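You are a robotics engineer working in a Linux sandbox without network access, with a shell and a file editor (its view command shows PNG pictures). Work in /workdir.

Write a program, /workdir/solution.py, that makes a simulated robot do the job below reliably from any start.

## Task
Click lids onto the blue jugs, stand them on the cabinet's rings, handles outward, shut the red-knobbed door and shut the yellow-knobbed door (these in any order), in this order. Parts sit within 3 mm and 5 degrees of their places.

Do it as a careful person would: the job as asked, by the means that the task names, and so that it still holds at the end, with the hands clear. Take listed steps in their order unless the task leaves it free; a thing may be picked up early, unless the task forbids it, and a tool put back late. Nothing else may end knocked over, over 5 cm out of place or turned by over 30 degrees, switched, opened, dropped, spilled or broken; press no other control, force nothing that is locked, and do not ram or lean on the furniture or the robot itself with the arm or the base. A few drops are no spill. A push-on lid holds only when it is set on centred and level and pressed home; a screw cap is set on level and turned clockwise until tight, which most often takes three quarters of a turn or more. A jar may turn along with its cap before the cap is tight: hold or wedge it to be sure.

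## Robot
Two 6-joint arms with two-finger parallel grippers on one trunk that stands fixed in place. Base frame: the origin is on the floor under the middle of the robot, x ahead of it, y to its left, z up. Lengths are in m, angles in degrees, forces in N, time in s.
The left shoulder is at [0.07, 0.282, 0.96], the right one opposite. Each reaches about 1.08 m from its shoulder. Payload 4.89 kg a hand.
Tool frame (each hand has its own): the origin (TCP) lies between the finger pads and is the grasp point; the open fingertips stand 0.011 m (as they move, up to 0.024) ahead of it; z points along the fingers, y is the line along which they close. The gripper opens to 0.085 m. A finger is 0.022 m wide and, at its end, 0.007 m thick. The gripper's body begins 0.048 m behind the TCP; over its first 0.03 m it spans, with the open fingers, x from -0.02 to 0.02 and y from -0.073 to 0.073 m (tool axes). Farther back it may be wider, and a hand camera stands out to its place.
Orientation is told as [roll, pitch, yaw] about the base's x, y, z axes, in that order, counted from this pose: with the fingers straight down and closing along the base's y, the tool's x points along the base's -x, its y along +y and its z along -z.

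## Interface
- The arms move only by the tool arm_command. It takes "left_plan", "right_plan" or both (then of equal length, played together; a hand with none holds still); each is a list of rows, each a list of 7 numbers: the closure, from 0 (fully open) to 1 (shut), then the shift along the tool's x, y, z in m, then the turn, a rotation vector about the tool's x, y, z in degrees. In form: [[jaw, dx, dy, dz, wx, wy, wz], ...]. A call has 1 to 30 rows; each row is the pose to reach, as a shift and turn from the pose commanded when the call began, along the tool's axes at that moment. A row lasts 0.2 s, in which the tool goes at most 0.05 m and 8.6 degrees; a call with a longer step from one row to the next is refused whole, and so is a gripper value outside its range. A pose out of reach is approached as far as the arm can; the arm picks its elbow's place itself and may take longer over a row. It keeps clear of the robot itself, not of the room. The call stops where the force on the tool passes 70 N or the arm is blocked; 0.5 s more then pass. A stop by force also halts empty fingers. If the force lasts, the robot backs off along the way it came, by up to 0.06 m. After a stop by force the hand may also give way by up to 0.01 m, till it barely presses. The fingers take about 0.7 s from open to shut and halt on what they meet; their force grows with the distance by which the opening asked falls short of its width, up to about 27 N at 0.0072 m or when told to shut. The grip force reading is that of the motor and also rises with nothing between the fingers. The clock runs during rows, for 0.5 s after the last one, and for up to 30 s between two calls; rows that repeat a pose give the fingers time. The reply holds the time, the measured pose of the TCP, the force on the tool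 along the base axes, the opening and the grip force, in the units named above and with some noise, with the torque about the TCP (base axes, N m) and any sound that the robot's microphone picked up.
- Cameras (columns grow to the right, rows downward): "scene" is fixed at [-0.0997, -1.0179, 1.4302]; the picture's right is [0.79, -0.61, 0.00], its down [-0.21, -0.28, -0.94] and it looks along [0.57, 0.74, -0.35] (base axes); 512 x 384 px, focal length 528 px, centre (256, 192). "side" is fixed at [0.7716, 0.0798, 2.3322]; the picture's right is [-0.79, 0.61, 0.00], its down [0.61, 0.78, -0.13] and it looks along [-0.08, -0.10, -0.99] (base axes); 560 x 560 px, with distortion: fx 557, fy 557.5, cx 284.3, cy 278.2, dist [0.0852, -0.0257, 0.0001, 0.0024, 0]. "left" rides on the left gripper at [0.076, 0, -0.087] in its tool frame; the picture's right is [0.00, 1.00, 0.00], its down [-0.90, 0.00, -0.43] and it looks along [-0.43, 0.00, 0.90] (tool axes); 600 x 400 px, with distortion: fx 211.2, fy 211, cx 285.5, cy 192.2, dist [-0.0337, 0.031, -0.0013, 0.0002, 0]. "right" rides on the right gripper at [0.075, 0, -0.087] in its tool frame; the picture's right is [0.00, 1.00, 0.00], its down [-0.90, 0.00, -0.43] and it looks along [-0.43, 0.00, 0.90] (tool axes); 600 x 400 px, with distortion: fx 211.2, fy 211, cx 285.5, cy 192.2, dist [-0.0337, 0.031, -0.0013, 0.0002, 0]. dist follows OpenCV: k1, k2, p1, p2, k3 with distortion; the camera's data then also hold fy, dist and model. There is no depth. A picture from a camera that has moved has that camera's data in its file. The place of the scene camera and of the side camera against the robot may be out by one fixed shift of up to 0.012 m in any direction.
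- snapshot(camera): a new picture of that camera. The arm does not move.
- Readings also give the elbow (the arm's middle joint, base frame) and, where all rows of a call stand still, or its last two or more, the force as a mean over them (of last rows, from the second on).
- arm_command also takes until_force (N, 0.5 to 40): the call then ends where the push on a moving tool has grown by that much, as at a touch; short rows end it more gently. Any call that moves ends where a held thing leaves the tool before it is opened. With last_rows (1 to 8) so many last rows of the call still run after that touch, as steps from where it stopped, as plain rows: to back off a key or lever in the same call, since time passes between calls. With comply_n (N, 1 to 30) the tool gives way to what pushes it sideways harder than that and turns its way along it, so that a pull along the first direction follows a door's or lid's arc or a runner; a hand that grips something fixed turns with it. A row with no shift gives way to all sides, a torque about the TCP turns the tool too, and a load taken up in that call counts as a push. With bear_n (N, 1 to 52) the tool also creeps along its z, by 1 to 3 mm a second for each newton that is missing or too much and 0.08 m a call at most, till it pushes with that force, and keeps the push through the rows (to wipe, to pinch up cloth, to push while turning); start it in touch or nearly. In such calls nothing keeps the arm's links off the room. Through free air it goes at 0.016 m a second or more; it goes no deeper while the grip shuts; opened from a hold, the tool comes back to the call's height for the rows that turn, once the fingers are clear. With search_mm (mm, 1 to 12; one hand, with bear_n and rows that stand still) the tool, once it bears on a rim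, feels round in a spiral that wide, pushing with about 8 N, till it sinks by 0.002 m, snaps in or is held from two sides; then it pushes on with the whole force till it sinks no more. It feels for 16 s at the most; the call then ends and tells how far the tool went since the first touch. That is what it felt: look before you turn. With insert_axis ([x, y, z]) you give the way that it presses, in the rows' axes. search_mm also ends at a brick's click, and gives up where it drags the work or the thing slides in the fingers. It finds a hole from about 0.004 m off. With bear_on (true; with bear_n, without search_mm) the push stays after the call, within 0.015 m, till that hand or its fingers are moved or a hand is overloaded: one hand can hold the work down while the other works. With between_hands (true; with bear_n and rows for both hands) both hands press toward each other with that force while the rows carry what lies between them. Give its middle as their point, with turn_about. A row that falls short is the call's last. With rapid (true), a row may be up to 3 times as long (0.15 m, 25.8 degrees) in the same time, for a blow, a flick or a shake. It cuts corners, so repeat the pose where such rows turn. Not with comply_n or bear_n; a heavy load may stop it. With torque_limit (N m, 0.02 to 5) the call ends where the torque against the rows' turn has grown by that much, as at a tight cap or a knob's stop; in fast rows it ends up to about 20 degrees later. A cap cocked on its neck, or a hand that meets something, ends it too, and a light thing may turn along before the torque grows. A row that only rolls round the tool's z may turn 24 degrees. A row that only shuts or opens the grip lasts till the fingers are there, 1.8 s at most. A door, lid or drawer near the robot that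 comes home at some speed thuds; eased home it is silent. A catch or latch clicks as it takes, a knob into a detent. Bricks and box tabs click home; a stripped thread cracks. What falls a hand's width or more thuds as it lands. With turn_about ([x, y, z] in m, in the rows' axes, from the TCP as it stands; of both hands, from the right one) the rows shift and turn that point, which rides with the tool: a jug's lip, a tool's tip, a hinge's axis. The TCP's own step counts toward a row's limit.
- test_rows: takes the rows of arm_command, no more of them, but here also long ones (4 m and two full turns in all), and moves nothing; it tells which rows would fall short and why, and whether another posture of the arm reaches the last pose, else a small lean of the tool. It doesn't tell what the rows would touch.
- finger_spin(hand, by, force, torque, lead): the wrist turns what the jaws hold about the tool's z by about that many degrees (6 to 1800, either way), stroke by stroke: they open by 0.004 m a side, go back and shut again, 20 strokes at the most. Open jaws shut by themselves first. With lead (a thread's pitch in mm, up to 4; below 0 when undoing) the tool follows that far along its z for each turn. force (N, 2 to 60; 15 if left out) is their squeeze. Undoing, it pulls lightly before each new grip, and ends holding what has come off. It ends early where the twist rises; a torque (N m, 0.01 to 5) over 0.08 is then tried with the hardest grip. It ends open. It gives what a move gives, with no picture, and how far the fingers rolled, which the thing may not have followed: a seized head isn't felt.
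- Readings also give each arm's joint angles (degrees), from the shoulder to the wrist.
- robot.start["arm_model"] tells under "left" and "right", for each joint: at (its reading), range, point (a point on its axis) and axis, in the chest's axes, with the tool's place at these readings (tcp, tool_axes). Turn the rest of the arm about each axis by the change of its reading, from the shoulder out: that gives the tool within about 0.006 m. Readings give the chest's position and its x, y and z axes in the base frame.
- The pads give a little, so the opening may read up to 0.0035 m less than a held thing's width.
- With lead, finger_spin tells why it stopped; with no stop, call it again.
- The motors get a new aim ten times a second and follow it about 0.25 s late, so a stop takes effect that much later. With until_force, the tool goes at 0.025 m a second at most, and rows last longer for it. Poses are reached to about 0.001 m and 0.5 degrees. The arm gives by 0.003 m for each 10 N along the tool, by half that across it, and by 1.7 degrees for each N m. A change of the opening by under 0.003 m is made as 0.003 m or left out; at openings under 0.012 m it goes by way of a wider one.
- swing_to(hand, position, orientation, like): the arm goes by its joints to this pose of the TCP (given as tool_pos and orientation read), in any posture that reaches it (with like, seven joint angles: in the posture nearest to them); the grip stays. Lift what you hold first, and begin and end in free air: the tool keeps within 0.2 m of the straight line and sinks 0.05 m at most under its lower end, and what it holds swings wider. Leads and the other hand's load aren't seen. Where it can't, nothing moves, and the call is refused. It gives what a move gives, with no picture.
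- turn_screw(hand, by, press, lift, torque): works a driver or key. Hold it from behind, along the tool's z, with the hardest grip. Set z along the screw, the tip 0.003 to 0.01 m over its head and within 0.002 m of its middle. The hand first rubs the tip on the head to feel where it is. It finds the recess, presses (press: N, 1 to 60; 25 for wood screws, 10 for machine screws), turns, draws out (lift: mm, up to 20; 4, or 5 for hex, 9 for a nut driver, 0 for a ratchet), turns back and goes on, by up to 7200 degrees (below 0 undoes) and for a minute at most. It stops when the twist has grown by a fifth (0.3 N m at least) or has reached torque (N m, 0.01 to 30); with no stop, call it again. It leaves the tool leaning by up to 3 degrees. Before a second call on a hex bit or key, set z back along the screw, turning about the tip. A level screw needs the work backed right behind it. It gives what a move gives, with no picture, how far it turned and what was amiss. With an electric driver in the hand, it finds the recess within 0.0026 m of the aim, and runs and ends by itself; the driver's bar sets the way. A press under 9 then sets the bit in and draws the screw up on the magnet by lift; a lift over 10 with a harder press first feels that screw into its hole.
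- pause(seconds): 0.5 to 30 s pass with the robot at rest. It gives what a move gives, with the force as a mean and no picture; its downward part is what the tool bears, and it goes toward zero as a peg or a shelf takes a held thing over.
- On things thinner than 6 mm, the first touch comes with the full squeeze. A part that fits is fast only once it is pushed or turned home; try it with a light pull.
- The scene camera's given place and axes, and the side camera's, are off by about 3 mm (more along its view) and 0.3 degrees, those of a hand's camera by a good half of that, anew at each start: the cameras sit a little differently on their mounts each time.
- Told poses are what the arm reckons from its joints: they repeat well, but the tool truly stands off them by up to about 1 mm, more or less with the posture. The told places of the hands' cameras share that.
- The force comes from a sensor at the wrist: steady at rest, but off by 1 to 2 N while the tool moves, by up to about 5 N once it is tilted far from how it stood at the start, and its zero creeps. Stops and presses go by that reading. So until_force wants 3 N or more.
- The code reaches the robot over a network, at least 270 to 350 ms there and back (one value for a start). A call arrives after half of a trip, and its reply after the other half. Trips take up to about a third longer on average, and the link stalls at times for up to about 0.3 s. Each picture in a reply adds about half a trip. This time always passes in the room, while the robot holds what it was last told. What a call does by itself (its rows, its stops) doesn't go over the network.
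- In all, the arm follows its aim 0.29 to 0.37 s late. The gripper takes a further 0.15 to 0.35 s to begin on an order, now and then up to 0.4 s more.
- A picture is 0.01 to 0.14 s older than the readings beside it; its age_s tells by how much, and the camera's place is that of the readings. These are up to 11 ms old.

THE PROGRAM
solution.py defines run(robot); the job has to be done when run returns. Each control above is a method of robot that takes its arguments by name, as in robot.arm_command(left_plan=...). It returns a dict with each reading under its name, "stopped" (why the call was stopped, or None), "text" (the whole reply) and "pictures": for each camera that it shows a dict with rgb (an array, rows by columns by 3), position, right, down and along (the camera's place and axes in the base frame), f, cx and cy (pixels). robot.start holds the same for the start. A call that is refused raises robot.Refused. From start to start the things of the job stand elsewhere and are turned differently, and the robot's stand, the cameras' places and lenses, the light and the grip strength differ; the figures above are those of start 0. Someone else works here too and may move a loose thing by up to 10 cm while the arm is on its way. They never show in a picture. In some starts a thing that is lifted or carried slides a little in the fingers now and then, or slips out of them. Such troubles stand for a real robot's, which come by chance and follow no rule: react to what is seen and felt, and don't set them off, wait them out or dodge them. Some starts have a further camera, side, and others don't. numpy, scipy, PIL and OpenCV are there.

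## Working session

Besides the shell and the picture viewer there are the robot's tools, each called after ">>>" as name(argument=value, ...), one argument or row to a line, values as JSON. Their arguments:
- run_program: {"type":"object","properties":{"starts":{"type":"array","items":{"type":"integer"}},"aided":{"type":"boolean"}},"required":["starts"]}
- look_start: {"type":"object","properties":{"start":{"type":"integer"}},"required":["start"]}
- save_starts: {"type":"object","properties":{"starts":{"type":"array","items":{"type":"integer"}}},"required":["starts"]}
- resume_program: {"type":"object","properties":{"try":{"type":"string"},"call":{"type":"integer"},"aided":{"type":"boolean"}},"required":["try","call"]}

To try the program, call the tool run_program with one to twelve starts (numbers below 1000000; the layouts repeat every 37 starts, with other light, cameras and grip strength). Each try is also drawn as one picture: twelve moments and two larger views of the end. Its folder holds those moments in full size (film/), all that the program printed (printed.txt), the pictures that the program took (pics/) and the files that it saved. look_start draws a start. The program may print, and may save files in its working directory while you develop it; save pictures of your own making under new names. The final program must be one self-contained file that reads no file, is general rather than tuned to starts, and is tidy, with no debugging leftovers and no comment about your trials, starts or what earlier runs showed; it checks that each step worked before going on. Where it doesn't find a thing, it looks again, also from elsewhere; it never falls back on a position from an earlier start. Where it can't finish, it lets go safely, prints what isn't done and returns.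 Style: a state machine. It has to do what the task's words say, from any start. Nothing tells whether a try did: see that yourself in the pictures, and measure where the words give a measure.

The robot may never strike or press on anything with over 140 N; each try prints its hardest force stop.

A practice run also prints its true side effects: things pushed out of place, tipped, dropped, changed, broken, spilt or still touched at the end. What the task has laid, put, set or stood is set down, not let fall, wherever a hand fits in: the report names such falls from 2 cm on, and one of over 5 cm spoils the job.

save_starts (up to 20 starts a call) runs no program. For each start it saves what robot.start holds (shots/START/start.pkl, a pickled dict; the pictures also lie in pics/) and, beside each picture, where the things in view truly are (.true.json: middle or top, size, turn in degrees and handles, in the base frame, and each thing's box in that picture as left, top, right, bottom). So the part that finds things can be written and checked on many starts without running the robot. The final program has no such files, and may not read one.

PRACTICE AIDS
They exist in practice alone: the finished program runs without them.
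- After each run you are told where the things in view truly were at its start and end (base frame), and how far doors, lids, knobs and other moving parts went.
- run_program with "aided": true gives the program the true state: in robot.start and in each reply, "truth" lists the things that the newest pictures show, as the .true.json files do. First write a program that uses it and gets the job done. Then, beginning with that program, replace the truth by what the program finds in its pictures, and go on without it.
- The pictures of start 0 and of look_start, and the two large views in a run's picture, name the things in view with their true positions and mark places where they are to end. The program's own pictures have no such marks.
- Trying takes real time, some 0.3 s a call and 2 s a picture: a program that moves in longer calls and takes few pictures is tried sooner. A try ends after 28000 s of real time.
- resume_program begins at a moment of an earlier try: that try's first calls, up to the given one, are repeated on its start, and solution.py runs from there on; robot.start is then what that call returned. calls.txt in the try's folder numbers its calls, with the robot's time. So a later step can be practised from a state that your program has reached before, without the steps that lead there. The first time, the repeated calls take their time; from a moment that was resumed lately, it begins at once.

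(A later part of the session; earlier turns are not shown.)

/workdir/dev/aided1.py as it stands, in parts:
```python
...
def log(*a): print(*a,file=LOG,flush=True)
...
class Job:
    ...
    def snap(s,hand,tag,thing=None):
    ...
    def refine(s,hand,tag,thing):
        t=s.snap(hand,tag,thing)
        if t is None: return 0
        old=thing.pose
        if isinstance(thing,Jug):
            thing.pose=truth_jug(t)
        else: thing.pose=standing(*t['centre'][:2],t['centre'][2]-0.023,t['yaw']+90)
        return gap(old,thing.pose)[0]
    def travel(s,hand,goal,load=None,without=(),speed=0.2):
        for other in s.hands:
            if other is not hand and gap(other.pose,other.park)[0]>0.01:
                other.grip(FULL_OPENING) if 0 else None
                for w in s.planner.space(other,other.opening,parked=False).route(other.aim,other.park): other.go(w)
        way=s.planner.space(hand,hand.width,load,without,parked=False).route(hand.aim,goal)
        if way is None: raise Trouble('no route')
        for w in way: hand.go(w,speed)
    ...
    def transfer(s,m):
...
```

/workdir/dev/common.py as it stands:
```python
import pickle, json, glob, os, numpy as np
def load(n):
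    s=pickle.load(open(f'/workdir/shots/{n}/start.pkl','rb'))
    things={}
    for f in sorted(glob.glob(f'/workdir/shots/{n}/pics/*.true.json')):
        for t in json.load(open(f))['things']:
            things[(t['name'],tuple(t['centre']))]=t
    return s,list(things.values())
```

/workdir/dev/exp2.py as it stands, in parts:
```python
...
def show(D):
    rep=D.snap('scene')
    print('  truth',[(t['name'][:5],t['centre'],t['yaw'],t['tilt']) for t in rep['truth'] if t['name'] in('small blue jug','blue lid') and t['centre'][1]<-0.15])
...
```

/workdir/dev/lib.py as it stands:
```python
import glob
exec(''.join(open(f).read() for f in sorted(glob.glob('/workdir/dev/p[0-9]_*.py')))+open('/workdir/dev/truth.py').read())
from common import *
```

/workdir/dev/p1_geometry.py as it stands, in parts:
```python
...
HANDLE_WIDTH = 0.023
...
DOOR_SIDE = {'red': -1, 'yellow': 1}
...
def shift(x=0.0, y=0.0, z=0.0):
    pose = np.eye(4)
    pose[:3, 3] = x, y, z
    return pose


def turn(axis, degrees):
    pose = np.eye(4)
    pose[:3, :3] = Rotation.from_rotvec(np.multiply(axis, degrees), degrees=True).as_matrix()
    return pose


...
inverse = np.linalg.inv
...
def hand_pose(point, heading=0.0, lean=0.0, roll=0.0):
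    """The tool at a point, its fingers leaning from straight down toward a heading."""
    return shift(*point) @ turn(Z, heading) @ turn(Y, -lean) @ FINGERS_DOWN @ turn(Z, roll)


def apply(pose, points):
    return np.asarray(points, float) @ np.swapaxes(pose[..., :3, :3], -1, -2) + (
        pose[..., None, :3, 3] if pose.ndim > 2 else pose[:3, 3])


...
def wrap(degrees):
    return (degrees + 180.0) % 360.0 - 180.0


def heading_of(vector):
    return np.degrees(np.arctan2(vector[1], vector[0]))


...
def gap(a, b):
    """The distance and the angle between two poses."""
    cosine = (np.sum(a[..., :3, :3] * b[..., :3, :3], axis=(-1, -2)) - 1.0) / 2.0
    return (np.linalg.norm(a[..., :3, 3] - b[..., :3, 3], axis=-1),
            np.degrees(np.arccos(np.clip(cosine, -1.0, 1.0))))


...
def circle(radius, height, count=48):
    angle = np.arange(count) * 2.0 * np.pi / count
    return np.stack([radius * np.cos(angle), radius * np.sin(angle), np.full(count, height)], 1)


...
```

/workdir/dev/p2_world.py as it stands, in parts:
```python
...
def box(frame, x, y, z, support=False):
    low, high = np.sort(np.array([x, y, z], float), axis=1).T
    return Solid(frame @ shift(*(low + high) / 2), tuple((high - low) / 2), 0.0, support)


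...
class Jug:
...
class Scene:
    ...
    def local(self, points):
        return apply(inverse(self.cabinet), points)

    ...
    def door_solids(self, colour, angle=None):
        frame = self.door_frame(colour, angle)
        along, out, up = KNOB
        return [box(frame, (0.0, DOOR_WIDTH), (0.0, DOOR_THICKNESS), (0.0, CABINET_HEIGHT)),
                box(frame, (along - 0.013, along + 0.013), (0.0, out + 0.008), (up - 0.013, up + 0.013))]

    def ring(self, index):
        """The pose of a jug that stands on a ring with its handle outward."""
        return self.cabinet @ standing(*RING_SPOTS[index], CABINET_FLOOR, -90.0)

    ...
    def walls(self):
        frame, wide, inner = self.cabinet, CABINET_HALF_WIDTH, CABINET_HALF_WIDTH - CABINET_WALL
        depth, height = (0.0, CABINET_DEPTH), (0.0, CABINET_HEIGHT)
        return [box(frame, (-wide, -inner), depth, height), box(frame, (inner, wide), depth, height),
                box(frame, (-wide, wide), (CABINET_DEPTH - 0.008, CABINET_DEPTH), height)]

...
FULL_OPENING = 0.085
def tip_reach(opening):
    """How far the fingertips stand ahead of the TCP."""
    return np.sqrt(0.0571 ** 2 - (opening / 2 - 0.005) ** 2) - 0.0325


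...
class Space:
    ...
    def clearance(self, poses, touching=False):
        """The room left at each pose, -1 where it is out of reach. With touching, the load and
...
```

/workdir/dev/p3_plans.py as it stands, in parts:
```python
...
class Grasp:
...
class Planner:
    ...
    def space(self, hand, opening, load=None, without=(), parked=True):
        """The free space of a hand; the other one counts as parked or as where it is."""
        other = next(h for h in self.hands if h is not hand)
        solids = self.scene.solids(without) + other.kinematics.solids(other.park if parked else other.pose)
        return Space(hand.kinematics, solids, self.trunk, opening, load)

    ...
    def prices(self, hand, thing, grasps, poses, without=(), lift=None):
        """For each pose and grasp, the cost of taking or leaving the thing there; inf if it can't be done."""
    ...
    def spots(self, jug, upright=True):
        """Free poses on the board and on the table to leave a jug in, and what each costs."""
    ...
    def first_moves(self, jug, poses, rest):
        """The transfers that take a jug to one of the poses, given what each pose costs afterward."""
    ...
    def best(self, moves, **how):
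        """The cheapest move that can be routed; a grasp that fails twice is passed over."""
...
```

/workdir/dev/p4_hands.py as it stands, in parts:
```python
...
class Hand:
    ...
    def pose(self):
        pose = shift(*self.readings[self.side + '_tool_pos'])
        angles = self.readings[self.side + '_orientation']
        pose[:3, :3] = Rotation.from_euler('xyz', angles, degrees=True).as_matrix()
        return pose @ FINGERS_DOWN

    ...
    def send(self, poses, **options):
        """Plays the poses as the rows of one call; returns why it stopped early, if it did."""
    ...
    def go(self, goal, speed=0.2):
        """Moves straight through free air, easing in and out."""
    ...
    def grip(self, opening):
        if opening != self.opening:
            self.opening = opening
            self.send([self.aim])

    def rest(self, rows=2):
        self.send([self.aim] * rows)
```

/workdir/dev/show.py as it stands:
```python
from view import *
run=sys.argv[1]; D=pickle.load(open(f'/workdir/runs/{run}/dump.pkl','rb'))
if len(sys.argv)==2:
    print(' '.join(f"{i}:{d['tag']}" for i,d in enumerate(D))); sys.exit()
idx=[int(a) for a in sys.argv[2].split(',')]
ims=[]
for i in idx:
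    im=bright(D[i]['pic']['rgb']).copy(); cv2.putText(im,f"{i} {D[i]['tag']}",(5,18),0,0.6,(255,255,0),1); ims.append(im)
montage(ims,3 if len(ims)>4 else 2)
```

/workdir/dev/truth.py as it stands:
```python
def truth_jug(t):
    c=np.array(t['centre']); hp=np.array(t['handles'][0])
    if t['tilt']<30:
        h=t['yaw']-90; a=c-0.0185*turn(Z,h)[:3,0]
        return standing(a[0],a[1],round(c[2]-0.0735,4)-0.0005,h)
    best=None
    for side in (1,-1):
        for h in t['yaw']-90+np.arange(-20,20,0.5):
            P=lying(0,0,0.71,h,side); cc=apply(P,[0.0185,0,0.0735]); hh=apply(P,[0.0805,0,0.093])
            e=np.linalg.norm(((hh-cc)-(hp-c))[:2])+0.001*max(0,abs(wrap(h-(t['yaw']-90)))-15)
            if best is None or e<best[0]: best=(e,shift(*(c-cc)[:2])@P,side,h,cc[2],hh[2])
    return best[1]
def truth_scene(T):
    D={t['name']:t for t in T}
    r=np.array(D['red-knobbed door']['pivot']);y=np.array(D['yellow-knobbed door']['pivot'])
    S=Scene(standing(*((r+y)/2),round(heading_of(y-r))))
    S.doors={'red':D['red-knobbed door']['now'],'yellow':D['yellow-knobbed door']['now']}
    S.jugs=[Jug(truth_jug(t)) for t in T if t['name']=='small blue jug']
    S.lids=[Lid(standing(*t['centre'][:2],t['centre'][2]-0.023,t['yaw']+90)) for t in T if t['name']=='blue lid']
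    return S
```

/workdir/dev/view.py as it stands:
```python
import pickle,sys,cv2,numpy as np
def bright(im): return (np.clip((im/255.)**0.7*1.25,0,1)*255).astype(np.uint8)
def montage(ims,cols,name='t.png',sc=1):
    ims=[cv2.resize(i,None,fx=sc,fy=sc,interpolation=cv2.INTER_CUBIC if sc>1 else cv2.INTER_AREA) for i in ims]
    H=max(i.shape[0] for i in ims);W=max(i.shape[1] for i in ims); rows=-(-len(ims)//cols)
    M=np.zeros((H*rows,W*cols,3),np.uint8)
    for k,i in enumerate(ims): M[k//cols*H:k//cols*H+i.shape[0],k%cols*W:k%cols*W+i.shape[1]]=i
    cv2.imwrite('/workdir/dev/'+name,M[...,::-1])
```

View /workdir/dev/t.png

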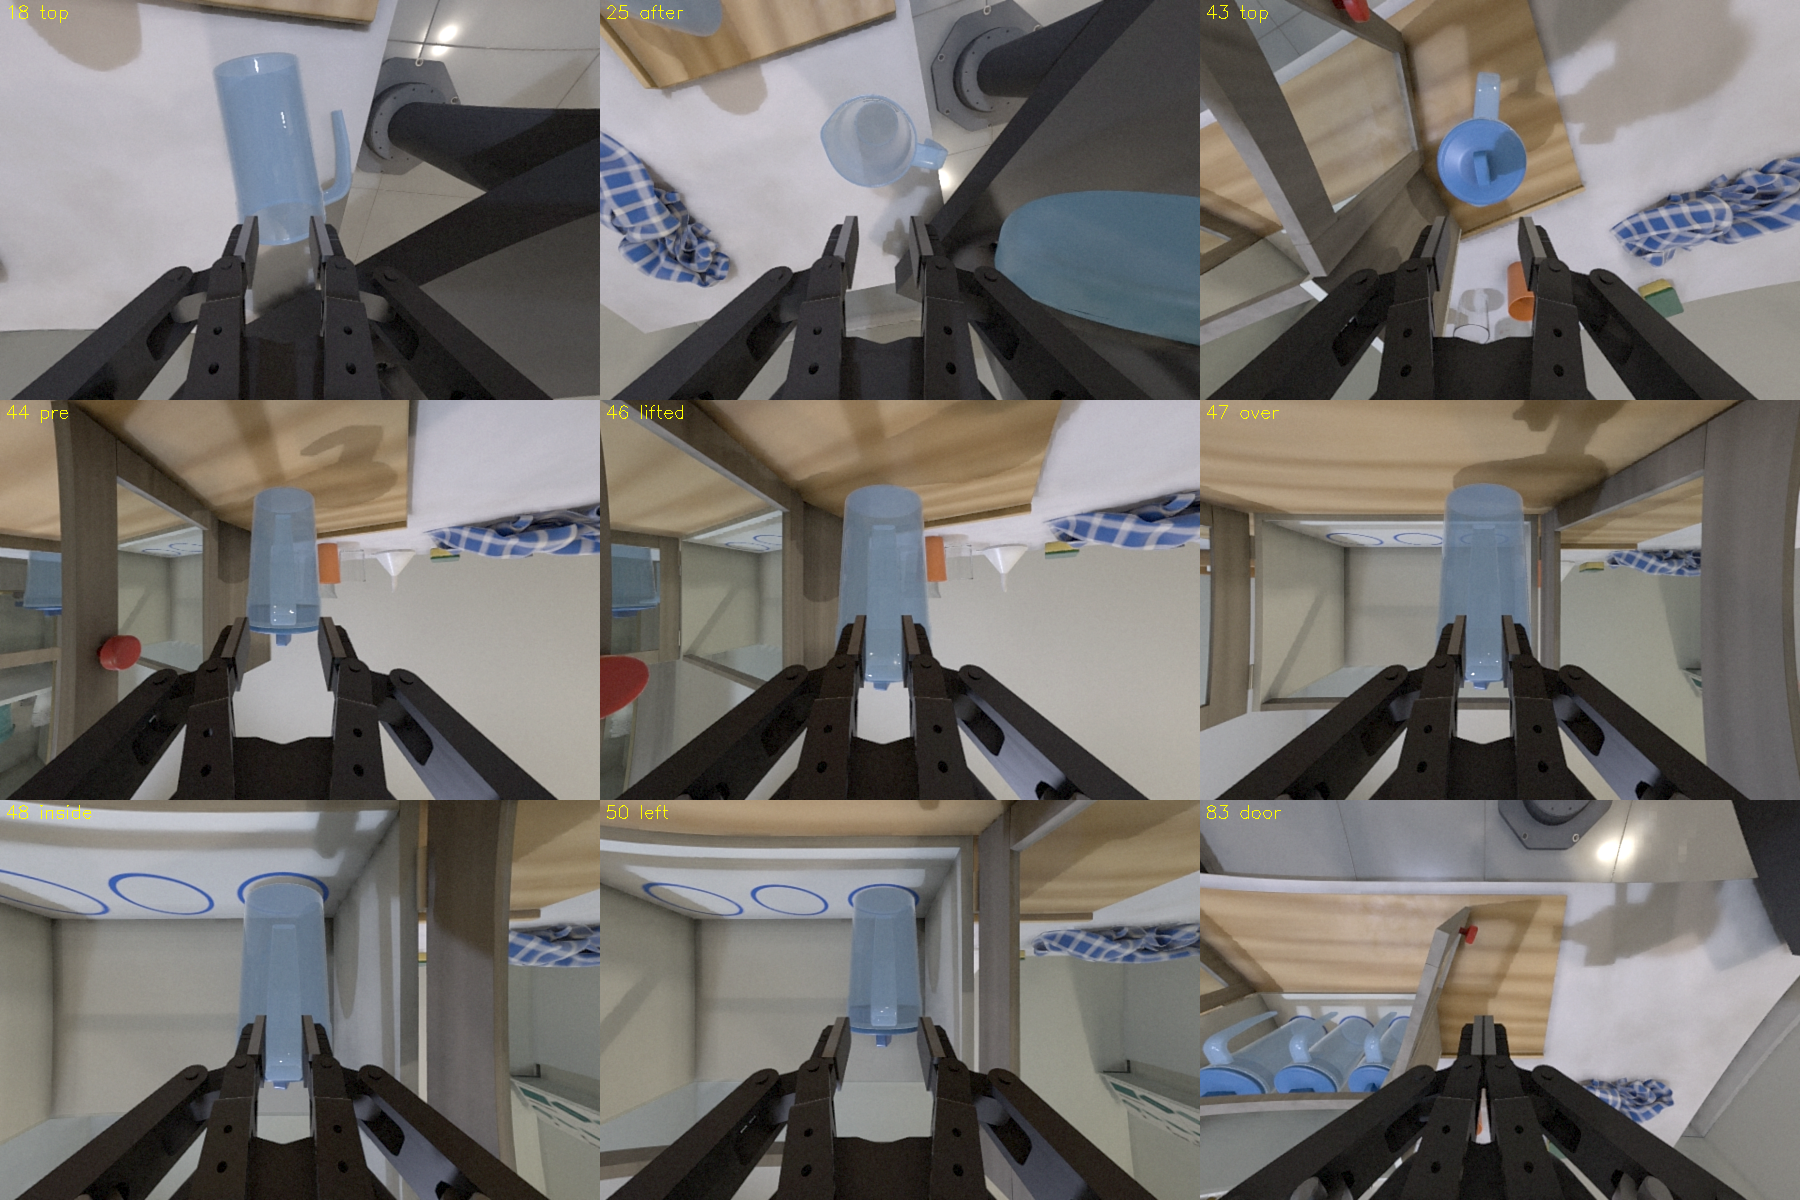

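```bash
cd /workdir/dev; cat > q.py <<'E'
from lib import *
from view import *
ims=[]
for n in range(40):
    s,T=load(n); S=truth_scene(T)
    print(n,S.cabinet[:3,3].round(3),round(heading_of(S.cabinet[:3,0])),np.round(s['left_tool_pos'],2),np.round(s['right_tool_pos'],2),list(S.doors.values()))
for n in (0,3,7,16,21,26):
    s,T=load(n)
    for c in ('left','right','scene'): ims.append(cv2.resize(s['pictures'][c]['rgb'],(450,300),interpolation=cv2.INTER_AREA))
montage(ims,3)
print(s['pictures']['left'].keys())
E
python3 q.py
```

```text
0 [0.744 0.086 0.722] -45 [0.54 0.32 1.14] [ 0.54 -0.15  1.12] [112.0, 112.0]
1 [ 0.779 -0.02   0.722] -45 [0.54 0.15 1.07] [ 0.69 -0.41  1.06] [112.0, 112.0]
2 [0.744 0.086 0.722] -45 [0.56 0.29 1.08] [ 0.53 -0.17  1.09] [112.0, 112.0]
3 [0.814 0.086 0.722] -45 [0.55 0.26 1.07] [ 0.54 -0.16  1.16] [112.0, 112.0]
4 [0.779 0.051 0.722] -45 [0.5  0.25 1.08] [ 0.64 -0.24  1.08] [112.0, 112.0]
5 [0.744 0.015 0.722] -45 [0.54 0.14 1.09] [ 0.52 -0.21  1.12] [112.0, 112.0]
6 [ 0.708 -0.09   0.722] -45 [0.55 0.11 1.08] [ 0.55 -0.42  1.08] [112.0, 112.0]
7 [0.744 0.015 0.722] -45 [0.59 0.22 1.16] [ 0.52 -0.2   1.15] [112.0, 112.0]
8 [0.814 0.086 0.722] -45 [0.53 0.19 1.11] [ 0.59 -0.25  1.07] [112.0, 112.0]
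9 [0.744 0.015 0.722] -45 [0.64 0.24 1.1 ] [ 0.61 -0.3   1.11] [112.0, 112.0]
10 [0.744 0.015 0.722] -45 [0.54 0.16 1.08] [ 0.52 -0.22  1.16] [112.0, 112.0]
11 [ 0.708 -0.019  0.722] -45 [0.54 0.15 1.17] [ 0.5  -0.33  1.1 ] [112.0, 112.0]
12 [ 0.708 -0.02   0.722] -45 [0.54 0.13 1.13] [ 0.65 -0.34  1.12] [112.0, 112.0]
13 [0.814 0.015 0.722] -45 [0.63 0.23 1.11] [ 0.49 -0.28  1.12] [112.0, 112.0]
14 [ 0.779 -0.019  0.722] -45 [0.54 0.16 1.14] [ 0.53 -0.31  1.11] [112.0, 112.0]
15 [ 0.779 -0.09   0.722] -45 [0.54 0.16 1.15] [ 0.52 -0.4   1.09] [112.0, 112.0]
16 [ 0.787 -0.066  0.722] -90 [0.52 0.2  1.12] [ 0.52 -0.22  1.15] [112.0, 112.0]
17 [ 0.779 -0.02   0.722] -45 [0.63 0.22 1.11] [ 0.49 -0.27  1.11] [112.0, 112.0]
18 [ 0.708 -0.019  0.722] -45 [0.58 0.22 1.17] [ 0.52 -0.29  1.14] [112.0, 112.0]
19 [0.779 0.051 0.722] -45 [0.5  0.26 1.1 ] [ 0.53 -0.19  1.11] [112.0, 112.0]
20 [0.779 0.051 0.722] -45 [0.68 0.32 1.07] [ 0.57 -0.21  1.12] [112.0, 112.0]
21 [ 0.779 -0.019  0.722] -45 [0.54 0.14 1.12] [ 0.54 -0.32  1.07] [112.0, 112.0]
22 [ 0.779 -0.019  0.722] -45 [0.55 0.12 1.1 ] [ 0.57 -0.27  1.12] [112.0, 112.0]
23 [ 0.787 -0.066  0.722] -90 [0.67 0.24 1.07] [ 0.55 -0.32  1.13] [112.0, 112.0]
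24 [0.779 0.122 0.722] -45 [0.51 0.23 1.17] [ 0.54 -0.14  1.14] [112.0, 112.0]
25 [0.779 0.051 0.722] -45 [0.5  0.26 1.1 ] [ 0.49 -0.26  1.16] [112.0, 112.0]
26 [ 0.787 -0.064  0.722] -90 [0.55 0.13 1.08] [ 0.53 -0.35  1.11] [112.0, 112.0]
27 [0.744 0.015 0.722] -45 [0.58 0.23 1.13] [ 0.51 -0.23  1.16] [112.0, 112.0]
28 [ 0.708 -0.019  0.722] -45 [0.58 0.16 1.13] [ 0.56 -0.29  1.1 ] [112.0, 112.0]
29 [ 0.708 -0.019  0.722] -45 [0.46 0.09 1.16] [ 0.49 -0.27  1.17] [112.0, 112.0]
30 [ 0.708 -0.09   0.722] -45 [0.56 0.07 1.09] [ 0.62 -0.41  1.12] [112.0, 112.0]
31 [0.744 0.086 0.722] -45 [0.53 0.3  1.08] [ 0.54 -0.16  1.15] [112.0, 112.0]
32 [ 0.787 -0.066  0.722] -90 [0.53 0.17 1.11] [ 0.56 -0.32  1.09] [112.0, 112.0]
33 [0.744 0.015 0.722] -45 [0.52 0.21 1.17] [ 0.52 -0.21  1.08] [112.0, 112.0]
34 [ 0.787 -0.066  0.722] -90 [0.54 0.14 1.07] [ 0.64 -0.34  1.08] [112.0, 112.0]
35 [ 0.708 -0.09   0.722] -45 [0.46 0.11 1.16] [ 0.54 -0.34  1.11] [112.0, 112.0]
36 [ 0.744 -0.126  0.722] -45 [0.55 0.09 1.08] [ 0.47 -0.38  1.11] [112.0, 112.0]
37 [0.744 0.086 0.722] -45 [0.53 0.2  1.09] [ 0.53 -0.19  1.14] [112.0, 112.0]
38 [ 0.779 -0.019  0.722] -45 [0.53 0.19 1.16] [ 0.5  -0.26  1.14] [112.0, 112.0]
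39 [0.744 0.086 0.722] -45 [0.58 0.32 1.1 ] [ 0.51 -0.24  1.09] [112.0, 112.0]
dict_keys(['position', 'right', 'down', 'along', 'f', 'cx', 'cy', 'fy', 'dist', 'model', 'age_s', 'rgb'])
```

View /workdir/dev/t.png

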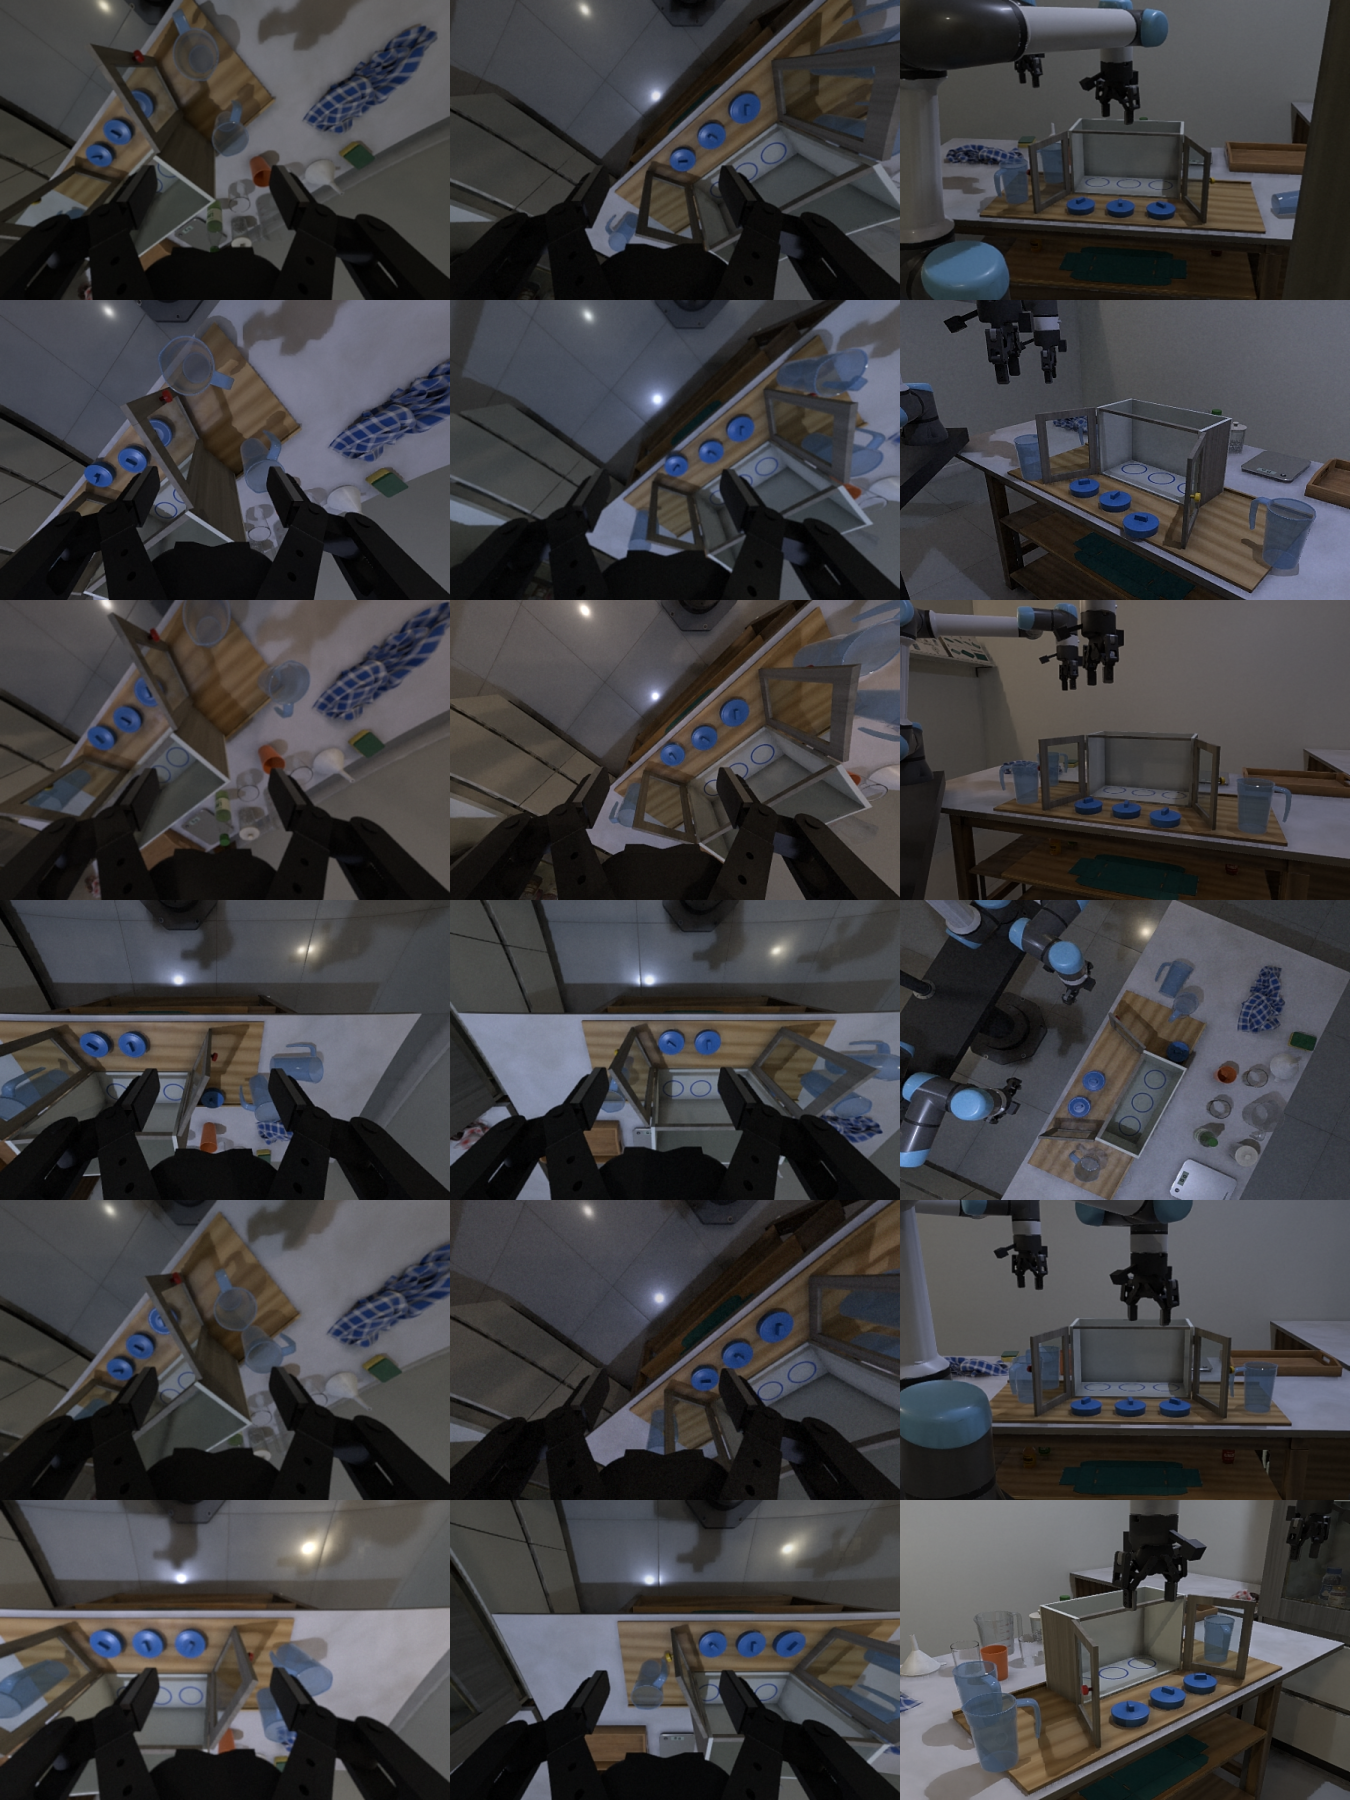

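```bash
cd /workdir/dev; cat > exp3.py <<'E'
def run(robot):
    s=Job(robot); S,P=s.scene,s.planner
    def G(r,h,lean,depth): return Grasp('shelve',hand_pose((r,0,h),180.0,lean,0)@shift(z=-depth),0.042,HANDLE_WIDTH,0)
    V=[(0.081,0.113,65,0.009),(0.081,0.095,65,0.009),(0.081,0.075,65,0.009),(0.076,0.130,65,0.003),(0.074,0.133,65,0.001),(0.074,0.133,75,0.001),(0.076,0.128,55,0.004),(0.081,0.113,55,0.009),(0.081,0.120,65,0.0),(0.081,0.113,65,0.016)]
    gs=[G(*v) for v in V]
    def choose():
        C=[(np.minimum(P.prices(h,j,gs,[j.pose])[0],50).sum(),h,j) for h in s.hands for j in S.jugs if j.upright]
        return min(C,key=lambda c:c[0])
    c,hand,jug=choose()
    if c>120:
        for j in S.jugs:
            poses,costs=P.spots(j); rest=np.min([P.prices(h,j,gs,poses).sum(1) for h in s.hands],0)
            m=P.best(P.first_moves(j,poses,rest))
            if m: s.transfer(m); break
        c,hand,jug=choose()
    log('choice',c,hand.side)
    for v,g in zip(V,gs):
        if not np.isfinite(P.prices(hand,jug,[g],[jug.pose])[0,0]): log(v,'no'); continue
        hand.grip(g.opening); s.travel(hand,jug.pose@g.tool@shift(z=-0.05)); s.refine(hand,'pre',jug)
        hand.go(jug.pose@g.tool,0.08); hand.grip(0.0); hand.rest(3)
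        T0=np.array(s.readings[hand.side+'_ft_torque']); F0=hand.force; A=hand.aim.copy()
        log(v,'w',hand.width,'grip',s.readings[hand.side+'_grip_force'])
        out=[]
        for a in (2,4,6,9,12):
            hand.send([A@shift(z=v[3])@turn(Y,a)@shift(z=-v[3])]*4); R=A[:3,:3]
            F=R.T@(hand.force-F0); T=R.T@(np.array(s.readings[hand.side+'_ft_torque'])-T0)
            out.append('%.2f/%.1f'%(T[1],(hand.force-F0)[2]))
        log('   torque/Fz',out); s.snap(hand,'turned',jug)
        hand.grip(g.opening); hand.go(A); s.refine(hand,'free',jug); hand.go(jug.pose@g.tool); hand.grip(0.0); A=hand.aim.copy()
        held=inverse(hand.pose)@jug.pose; hand.go(shift(z=0.03)@A,0.06); hand.rest(10); j2=Jug(hand.pose@held); s.snap(hand,'lifted',j2)
        hand.go(A,0.06); hand.grip(g.opening); hand.go(A@shift(z=-0.05))
E
./mk.sh p1_geometry.py p2_world.py p3_plans.py p4_hands.py truth.py aided1.py exp3.py; python3 -c "
from lib import *
print(hand_pose((0,0,0),180,65,0).round(2)); print((hand_pose((0,0,0),180,65,0)@turn(Y,10))[:3,2])"
```

```text
[[ 0.42 -0.   -0.91  0.  ]
 [-0.   -1.    0.    0.  ]
 [-0.91  0.   -0.42  0.  ]
 [ 0.    0.    0.    1.  ]]
[-8.19152044e-01  1.00317193e-16 -5.73576436e-01]
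```

>>> run_program(
  starts=[2,4],
  aided=true,
)

```text
start 2: the program ran to its end; ended at 336 s after 202 calls; force stops 0; side effects: none; picture: runs/007_start2/film.png
truly, at the start (base frame, m): small blue jug middle [0.592, 0.366, 0.796], turned 121.0 degrees; small blue jug middle [0.413, 0.25, 0.796], turned 150.0 degrees; small blue jug middle [0.977, -0.262, 0.796], turned -25.0 degrees; blue lid middle [0.542, 0.062, 0.745], turned 128.0 degrees; blue lid middle [0.663, 0.005, 0.745], turned -35.0 degrees; blue lid middle [0.751, -0.083, 0.745], turned 5.0 degrees; red-knobbed door middle [0.526, 0.186, 0.851], turned to 112.0 degrees (shut 0.0, open 120.0); yellow-knobbed door middle [0.843, -0.131, 0.851], turned to 112.0 degrees (shut 0.0, open 120.0); jug cabinet middle [0.8, 0.142, 0.849], turned -45.0 degrees; plastic cup middle [0.799, 0.488, 0.76], turned -55.0 degrees
truly, at the end (base frame, m): small blue jug middle [0.592, 0.366, 0.796], turned 121.0 degrees; small blue jug middle [0.413, 0.25, 0.796], turned 151.0 degrees; small blue jug middle [0.984, -0.242, 0.796], turned -26.0 degrees; blue lid middle [0.542, 0.062, 0.745], turned 128.0 degrees; blue lid middle [0.663, 0.005, 0.745], turned -35.0 degrees; blue lid middle [0.751, -0.083, 0.745], turned 5.0 degrees; red-knobbed door middle [0.526, 0.186, 0.851], turned to 112.0 degrees (shut 0.0, open 120.0); yellow-knobbed door middle [0.843, -0.131, 0.851], turned to 112.0 degrees (shut 0.0, open 120.0)
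truly, parts that move: red-knobbed door turns from 0 (shut) to 120 (open) degrees: 112 at the start, 112 to 112 on the way, 112 at the end; yellow-knobbed door turns from 0 (shut) to 120 (open) degrees: 112 at the start, 112 to 112 on the way, 112 at the end; teal gift box right inner wall turns from 90 (shut) to 0 (open) degrees: 0 at the start, 0 to 0 on the way, 0 at the end; teal gift box right wall top turns from 90 (shut) to 0 (open) degrees: 0 at the start, 0 to 0 on the way, 0 at the end

start 4: the program ran to its end; ended at 371 s after 224 calls; force stops 0; side effects: none; picture: runs/007_start4/film.png
truly, at the start (base frame, m): small blue jug middle [0.645, 0.304, 0.796], turned 167.0 degrees; small blue jug middle [0.421, 0.276, 0.796], turned -158.0 degrees; small blue jug middle [0.976, -0.251, 0.796], turned 49.0 degrees; blue lid middle [0.61, 0.058, 0.745], turned -75.0 degrees; blue lid middle [0.698, -0.03, 0.745], turned -35.0 degrees; blue lid middle [0.786, -0.119, 0.745], turned 5.0 degrees; red-knobbed door middle [0.562, 0.15, 0.851], turned to 112.0 degrees (shut 0.0, open 120.0); yellow-knobbed door middle [0.879, -0.166, 0.851], turned to 112.0 degrees (shut 0.0, open 120.0); jug cabinet middle [0.835, 0.107, 0.849], turned -45.0 degrees
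truly, at the end (base frame, m): small blue jug middle [0.645, 0.304, 0.796], turned 167.0 degrees; small blue jug middle [0.435, 0.262, 0.796], turned -161.0 degrees; small blue jug middle [0.976, -0.251, 0.796], turned 49.0 degrees; blue lid middle [0.61, 0.058, 0.745], turned -75.0 degrees; blue lid middle [0.698, -0.03, 0.745], turned -35.0 degrees; blue lid middle [0.786, -0.119, 0.745], turned 5.0 degrees; red-knobbed door middle [0.562, 0.15, 0.851], turned to 112.0 degrees (shut 0.0, open 120.0); yellow-knobbed door middle [0.879, -0.167, 0.851], turned to 112.0 degrees (shut 0.0, open 120.0); tea towel middle [0.57, 0.727, 0.733], its own corners [[0.494, 0.83, 0.711], [0.49, 0.711, 0.711], [0.654, 0.756, 0.711], [0.633, 0.743, 0.731]], 19% lying open; mango sample bottle middle [0.556, 0.295, 0.498], turned -60.0 degrees; lime sample bottle middle [0.641, 0.337, 0.498], turned -35.0 degrees
truly, parts that move: red-knobbed door turns from 0 (shut) to 120 (open) degrees: 112 at the start, 112 to 112 on the way, 112 at the end; yellow-knobbed door turns from 0 (shut) to 120 (open) degrees: 112 at the start, 112 to 112 on the way, 112 at the end; teal gift box left inner wall turns from 90 (shut) to 0 (open) degrees: 0 at the start, 0 to 0 on the way, 0 at the end
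```

```bash
cd /workdir/runs; grep -v "pre t\|free t\|turned t" 007_start2/log.txt | cut -c1-110; grep -v "pre t\|free t\|turned t" 007_start4/log.txt | cut -c1-110
```

```text
choice 106.32352888584137 right
(0.081, 0.113, 65, 0.009) w 0.0208 grip 36.3
   torque/Fz ['-0.09/0.1', '-0.13/0.0', '-0.15/-0.3', '-0.18/-1.0', '-0.25/-0.6']
    lifted t=39 off [-0. -1.  0.] [-1. -1. -0.] dyaw 0 tilt 0 w 0.0208 F [-1.6 -1.1  4.6]
(0.081, 0.095, 65, 0.009) w 0.0192 grip 35.5
   torque/Fz ['-0.21/-0.3', '-0.19/-0.5', '-0.18/-0.3', '-0.26/0.3', '-0.26/-0.9']
    lifted t=74 off [ 0. -0. -0.] [ 0. -0.  0.] dyaw 0 tilt 0 w 0.0192 F [-1.5 -0.9  4.5]
(0.081, 0.075, 65, 0.009) w 0.0176 grip 36.1
   torque/Fz ['-0.11/0.3', '-0.16/0.3', '-0.21/-0.2', '-0.34/-0.2', '-0.30/-0.8']
    lifted t=110 off [ -2.  -6. -20.] [-0.  1. -4.] dyaw -1 tilt 15 w 0.018 F [-1.6 -0.9  5.4]
(0.076, 0.13, 65, 0.003) w 0.0228 grip 35.3
   torque/Fz ['-0.14/2.5', '-0.22/2.1', '-0.35/4.2', '-0.36/6.1', '-0.43/5.5']
    lifted t=150 off [ 0.  0. -0.] [1. 0. 0.] dyaw -0 tilt 0 w 0.0228 F [-1.3 -1.1  4.3]
(0.074, 0.133, 65, 0.001) w 0.0232 grip 35.4
   torque/Fz ['-0.04/1.5', '-0.23/2.0', '-0.19/3.8', '-0.25/6.0', '-0.34/6.7']
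    lifted t=186 off [-0.  0. -0.] [-1. -0.  0.] dyaw 0 tilt 0 w 0.0236 F [-1.6 -1.2  4.2]
(0.074, 0.133, 75, 0.001) no
(0.076, 0.128, 55, 0.004) w 0.0224 grip 35.9
   torque/Fz ['-0.14/0.6', '-0.19/1.9', '-0.21/2.8', '-0.33/2.1', '-0.42/1.4']
    lifted t=222 off [-0.  0.  0.] [ 0. -0. -0.] dyaw 0 tilt 0 w 0.0224 F [-0.8 -0.8  3.4]
(0.081, 0.113, 55, 0.009) w 0.0208 grip 35.4
   torque/Fz ['-0.13/-0.8', '-0.04/-0.2', '-0.15/-0.6', '-0.13/-1.2', '-0.27/-1.7']
    lifted t=258 off [ 0. -0.  0.] [-1. -1.  0.] dyaw -0 tilt 0 w 0.0208 F [-0.8 -1.2  3.3]
(0.081, 0.12, 65, 0.0) w 0.0212 grip 35.7
   torque/Fz ['-0.11/0.5', '-0.04/1.3', '-0.14/0.1', '-0.15/2.1', '-0.20/2.6']
    lifted t=294 off [ 0.  0. -0.] [ 0. -0.  0.] dyaw 0 tilt 0 w 0.0212 F [-1.  -1.2  4.2]
(0.081, 0.113, 65, 0.016) w 0.0208 grip 36.0
   torque/Fz ['-0.09/0.4', '-0.26/-0.4', '-0.17/-0.5', '-0.29/-0.5', '-0.27/-1.6']
    lifted t=330 off [0. 0. 0.] [-1. -0. -0.] dyaw -0 tilt 0 w 0.0212 F [-1.1 -1.   4. ]
choice 0.40517674151546146 left
(0.081, 0.113, 65, 0.009) w 0.0209 grip 43.0
   torque/Fz ['-0.04/0.7', '-0.15/0.0', '-0.07/0.2', '-0.06/0.4', '-0.02/0.5']
    lifted t=41 off [ 0.  0. -0.] [0. 0. 0.] dyaw -0 tilt 0 w 0.0209 F [-1.1 -0.4 -2.4]
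(0.081, 0.095, 65, 0.009) w 0.0194 grip 43.0
   torque/Fz ['-0.04/0.9', '-0.10/0.6', '-0.09/0.5', '-0.11/0.9', '-0.06/1.1']
    lifted t=76 off [ 0.  0. -0.] [0. 0. 0.] dyaw 0 tilt 0 w 0.0194 F [-1.2 -1.  -2.6]
(0.081, 0.075, 65, 0.009) w 0.0175 grip 42.7
   torque/Fz ['-0.08/0.7', '-0.12/0.2', '-0.07/0.4', '-0.09/0.7', '-0.03/1.0']
    lifted t=112 off [ 0. -0. -0.] [1. 0. 0.] dyaw -0 tilt 0 w 0.0175 F [-1.3 -0.3 -1.9]
(0.076, 0.13, 65, 0.003) w 0.0228 grip 43.2
   torque/Fz ['-0.13/4.8', '-0.15/4.8', '-0.23/9.3', '-0.20/9.3', '-0.21/10.5']
    lifted t=148 off [ 0. -0.  0.] [ 0. -0.  0.] dyaw 0 tilt 0 w 0.0228 F [-1.4 -0.8 -2.3]
(0.074, 0.133, 65, 0.001) w 0.0232 grip 42.8
   torque/Fz ['-0.17/3.8', '-0.22/5.8', '-0.30/8.7', '-0.30/11.6', '-0.31/13.2']
    lifted t=184 off [ 1. -0. -0.] [1. 1. 0.] dyaw -1 tilt 0 w 0.0232 F [-0.9 -0.5 -2.5]
(0.074, 0.133, 75, 0.001) w 0.0236 grip 42.9
   torque/Fz ['-0.09/5.9', '-0.18/7.0', '-0.20/10.2', '-0.26/15.0', '-0.34/15.6']
    lifted t=220 off [ 1.  1. -1.] [ 1.  1. -0.] dyaw -0 tilt 0 w 0.0236 F [-1.2 -0.7 -2.5]
(0.076, 0.128, 55, 0.004) w 0.0224 grip 42.5
   torque/Fz ['-0.19/1.0', '-0.17/4.2', '-0.22/3.8', '-0.22/4.0', '-0.22/6.6']
    lifted t=259 off [0. 0. 0.] [1. 1. 1.] dyaw -1 tilt 0 w 0.0224 F [-1.2 -0.9 -2. ]
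(0.081, 0.113, 55, 0.009) w 0.0209 grip 43.0
   torque/Fz ['-0.02/0.5', '-0.03/0.9', '-0.04/0.8', '-0.03/1.5', '-0.03/0.6']
    lifted t=294 off [ 1. -1. -0.] [ 1. -0.  0.] dyaw 0 tilt 0 w 0.0209 F [-1.5 -0.8 -2. ]
(0.081, 0.12, 65, 0.0) w 0.0213 grip 42.5
   torque/Fz ['-0.00/0.7', '-0.04/0.1', '0.02/0.6', '-0.00/3.1', '-0.06/2.9']
    lifted t=330 off [ 0. -0. -0.] [0. 0. 0.] dyaw 0 tilt 0 w 0.0213 F [-1.2 -0.9 -2.4]
(0.081, 0.113, 65, 0.016) w 0.0209 grip 43.0
   torque/Fz ['-0.05/0.8', '-0.07/1.1', '-0.07/0.9', '-0.05/0.8', '-0.00/1.3']
    lifted t=365 off [-1.  2. -3.] [0. 1. 1.] dyaw -0 tilt 2 w 0.0209 F [-1.1 -0.7 -2.4]
```

```bash
cd /workdir/dev
cat > p5_vision.py <<'E'


# ------------------------------------------------------------------------------------------ seeing


class View:
    """A picture of a hand camera, with the hand's state when it was taken."""

    def __init__(self, picture, hand):
        self.hand, self.tool = hand, hand.pose
        self.told = camera_pose(picture)
        self.focal = np.array([picture['f'], picture.get('fy', picture['f'])])
        self.centre = np.array([picture['cx'], picture['cy']])
        self.distortion = picture.get('dist', np.zeros(5))
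        red, green, blue = cv2.split(cv2.GaussianBlur(picture['rgb'].astype(np.float32), (0, 0), 0.7))
        total = red + green + blue + 30.0
        self.blue = (green + blue - 2.0 * red) / total
        self.colours = {'red': (red - green) / total, 'yellow': (green - blue) / total}
        self.light = np.log(total)
        self.free = self.past_gripper(hand.width)

    @property
    def camera(self):
        return self.told @ self.hand.mount

    def project(self, points):
        return self.pixels(apply(inverse(self.camera), points))

    def pixels(self, points):
        """Where points in the camera's frame lie in the picture."""
        x, y = np.clip(np.moveaxis(points[..., :2] / np.maximum(points[..., 2:], 1e-3), -1, 0), -2.0, 2.0)
        k1, k2, p1, p2, k3 = self.distortion
        square = x * x + y * y
        radial = np.maximum(1.0 + square * (k1 + square * (k2 + square * k3)), 0.8)
        return self.centre + self.focal * np.stack([
            x * radial + 2.0 * p1 * x * y + p2 * (square + 2.0 * x * x),
            y * radial + 2.0 * p2 * x * y + p1 * (square + 2.0 * y * y)], -1)

    def past_gripper(self, opening):
        """1 where the picture shows the room, 0 where the gripper is in the way."""
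        free = np.zeros(self.blue.shape, np.float32)
        free[3:-3, 3:-3] = 1.0
        for part in gripper_parts(opening):
            corners = self.pixels(apply(inverse(self.camera) @ self.tool, part))
            cv2.fillConvexPoly(free, cv2.convexHull(corners.round().astype(np.int32)), 0.0)
        return cv2.erode(free, np.ones((7, 7), np.uint8))

    @staticmethod
    def sample(image, pixels):
        return ndimage.map_coordinates(image, [pixels[..., 1], pixels[..., 0]], order=1)

    def sees(self, points, screens=()):
        """Which of the points are in the picture and hidden by neither the gripper nor the screens."""
        return (self.sample(self.free, self.project(points)) > 0.99) & ~hidden(self.camera[:3, 3], points, screens)

    def edges(self, pixels, normals, reach):
        """How far along each normal the blue ends, within reach pixels, and how sharply."""
        steps = np.arange(-reach - 1.5, reach + 1.6, 0.5)
        profile = self.sample(self.blue, pixels[:, None] + steps[:, None] * normals[:, None])
        fall, steps = profile[:, :-4] - profile[:, 4:], steps[2:-2]
        peaks = (fall[:, 1:-1] >= fall[:, :-2]) & (fall[:, 1:-1] > fall[:, 2:])
        merit = peaks * np.sqrt(np.maximum(fall[:, 1:-1], 0.0)) * np.exp(-0.5 * (steps[1:-1] / reach) ** 2)
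        rows, best = np.arange(len(pixels)), merit.argmax(axis=1) + 1
        before, peak, after = (fall[rows, best + k] for k in (-1, 0, 1))
        fine = np.clip((after - before) / np.maximum(4.0 * peak - 2.0 * (before + after), 1e-9), -0.5, 0.5)
        return steps[best] + 0.5 * fine, peak * (merit.max(axis=1, initial=0.0) > 0.0)


def camera_pose(picture):
    pose = np.eye(4)
    pose[:3] = np.transpose([picture[key] for key in ('right', 'down', 'along', 'position')])
    return pose


def gripper_parts(opening):
    """Convex point sets that cover what a hand's camera sees of its gripper."""
    half, tip = opening / 2, tip_reach(opening)
    elbow = np.interp(opening, [0.0, 0.045, FULL_OPENING], [0.056, 0.061, 0.063])
    sections = [(0.011, half, half + 0.0075, tip), (0.011, half, half + 0.011, tip - 0.025),
                (0.014, half, half + 0.024, tip - 0.038), (0.019, half, half + 0.031, tip - 0.052),
                (0.019, 0.0, elbow + 0.012, tip - 0.096)]
    rings = [[(x, y, z) for x in (-wide, wide) for y in (inner, outer)] for wide, inner, outer, z in sections]
    fingers = [np.array(a + b) * [1, side, 1] for a, b in zip(rings, rings[1:]) for side in (1, -1)]
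    return fingers + [np.array(list(itertools.product((-0.02, 0.03), (-0.04, 0.04), (-0.048, -0.09))))]


def hidden(eye, points, screens):
    """Which of the points have one of the solids between them and the eye."""
    blocked = np.zeros(np.shape(points)[:-1], bool)
    for solid in screens:
        half = np.add(solid.half, [0.9 * solid.radius, 0.9 * solid.radius, 0.0])
        origin = apply(inverse(solid.pose), eye)
        ray = apply(inverse(solid.pose), points) - origin + 1e-12
        near, far = (-half - origin) / ray, (half - origin) / ray
        enters, leaves = np.minimum(near, far).max(axis=-1), np.maximum(near, far).min(axis=-1)
        blocked |= (enters < leaves) & (leaves > 0.0) & (leaves < 1.0)
    return blocked
E
cat > collect.py <<'E'
def run(robot):
    s=Job(robot); S,P=s.scene,s.planner
    try:
        for hand in s.hands:
            sg=1 if hand.side=='left' else -1
            hand.opening=0.0; hand.go(shift(z=1.2-hand.aim[2,3])@hand.aim)
        for hand in s.hands:
            sg=1 if hand.side=='left' else -1
            hand.go(hand_pose((0.52,0.24*sg,1.2),-15*sg,28)); s.snap(hand,'first')
        blind=box(S.cabinet,(-0.9,0.9),(-0.26,0.3),(0,0.19))
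        screens=S.walls()+[box(S.cabinet,(-0.18,0.18),(0,0.012),(0.242,0.255))]+[S.door_solids(c)[0] for c in DOOR_SIDE]
        def look(hands,pts,dist,cost,tag):
            d=turn(Y,-14)[:3,2]; cam=np.array([0.076,0,-0.087]); best=None
            for hand in hands:
                C=[]
                for h,l in itertools.product(range(-180,180,15),(0,14,28,42,56)):
                    Q=hand_pose((0,0,0),h,l); Q[:3,3]=pts.mean(0)-apply(Q,cam+dist*d); C.append((Q,h,l))
                sp=P.space(hand,0.0); room=sp.clearance(np.array([c[0] for c in C]))
                for (Q,h,l),r in zip(C,room):
                    if r>0.03:
                        c=cost(h,l)+5*hidden(apply(Q,cam),pts,screens).mean()+gap(Q,hand.park)[0]*0.3
                        if best is None or c<best[0]: best=(c,hand,Q,h,l)
            if best is None: log(tag,'none'); return
            c,hand,Q,h,l=best; log(tag,hand.side,h,l,round(c,2),S.local(apply(Q,cam)).round(2))
            try: s.travel(hand,Q,speed=0.24); s.snap(hand,tag)
            except Trouble as e: log(e)
            return h
        rings=np.concatenate([apply(S.ring(i),circle(0.045,0,6)) for i in range(3)]); inward=heading_of(S.cabinet[:3,1])
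        def area(x,y): return apply(S.cabinet,np.r_[circle(0.07,0.02,6),circle(0.07,0.1,6)]+(x,y,0))
        for hand,sg in zip(s.hands,(-1,1)):
            look([hand],rings,0.47,lambda h,l:abs(wrap(h-inward))/100+abs(l-50)/50,'calib')
            look([hand],rings,0.42,lambda h,l:abs(wrap(h-70))/100+abs(l-20)/50,'calib')
            look([hand],rings,0.42,lambda h,l:abs(wrap(h+70))/100+abs(l-20)/50,'calib')
            look([hand],area(sg*0.08,-0.11),0.42,lambda h,l:abs(wrap(h-inward))/200+abs(l-20)/50,'survey')
            look([hand],area(sg*0.3,0.04),0.44,lambda h,l:abs(wrap(h-inward))/200+abs(l-20)/50,'survey')
            look([hand],area(sg*0.55,0.0),0.44,lambda h,l:abs(wrap(h-inward))/200+abs(l-20)/50,'survey')
            for j in S.jugs:
                if S.local(j.pose[:3,3])[0]*sg>0:
                    pts=apply(j.pose,circle(0.05,0.147,8)) if j.upright else j.middle+circle(0.05,0,8)
                    h0=look([hand],pts,0.2,lambda h,l:abs(l-14)/50,'jugtop')
                    pts=apply(j.pose,np.r_[circle(0.05,0.147,8),circle(0.04,0.02,8)])
                    look([hand],pts,0.26,lambda h,l:abs(l-42)/50-abs(wrap(h-(h0 or 0)))/300,'jugside')
    finally: pickle.dump(PICS,open('dump.pkl','wb'))
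E
./mk.sh p1_geometry.py p2_world.py p3_plans.py p4_hands.py p5_vision.py truth.py aided1.py collect.py
```

```text
(no output)
```

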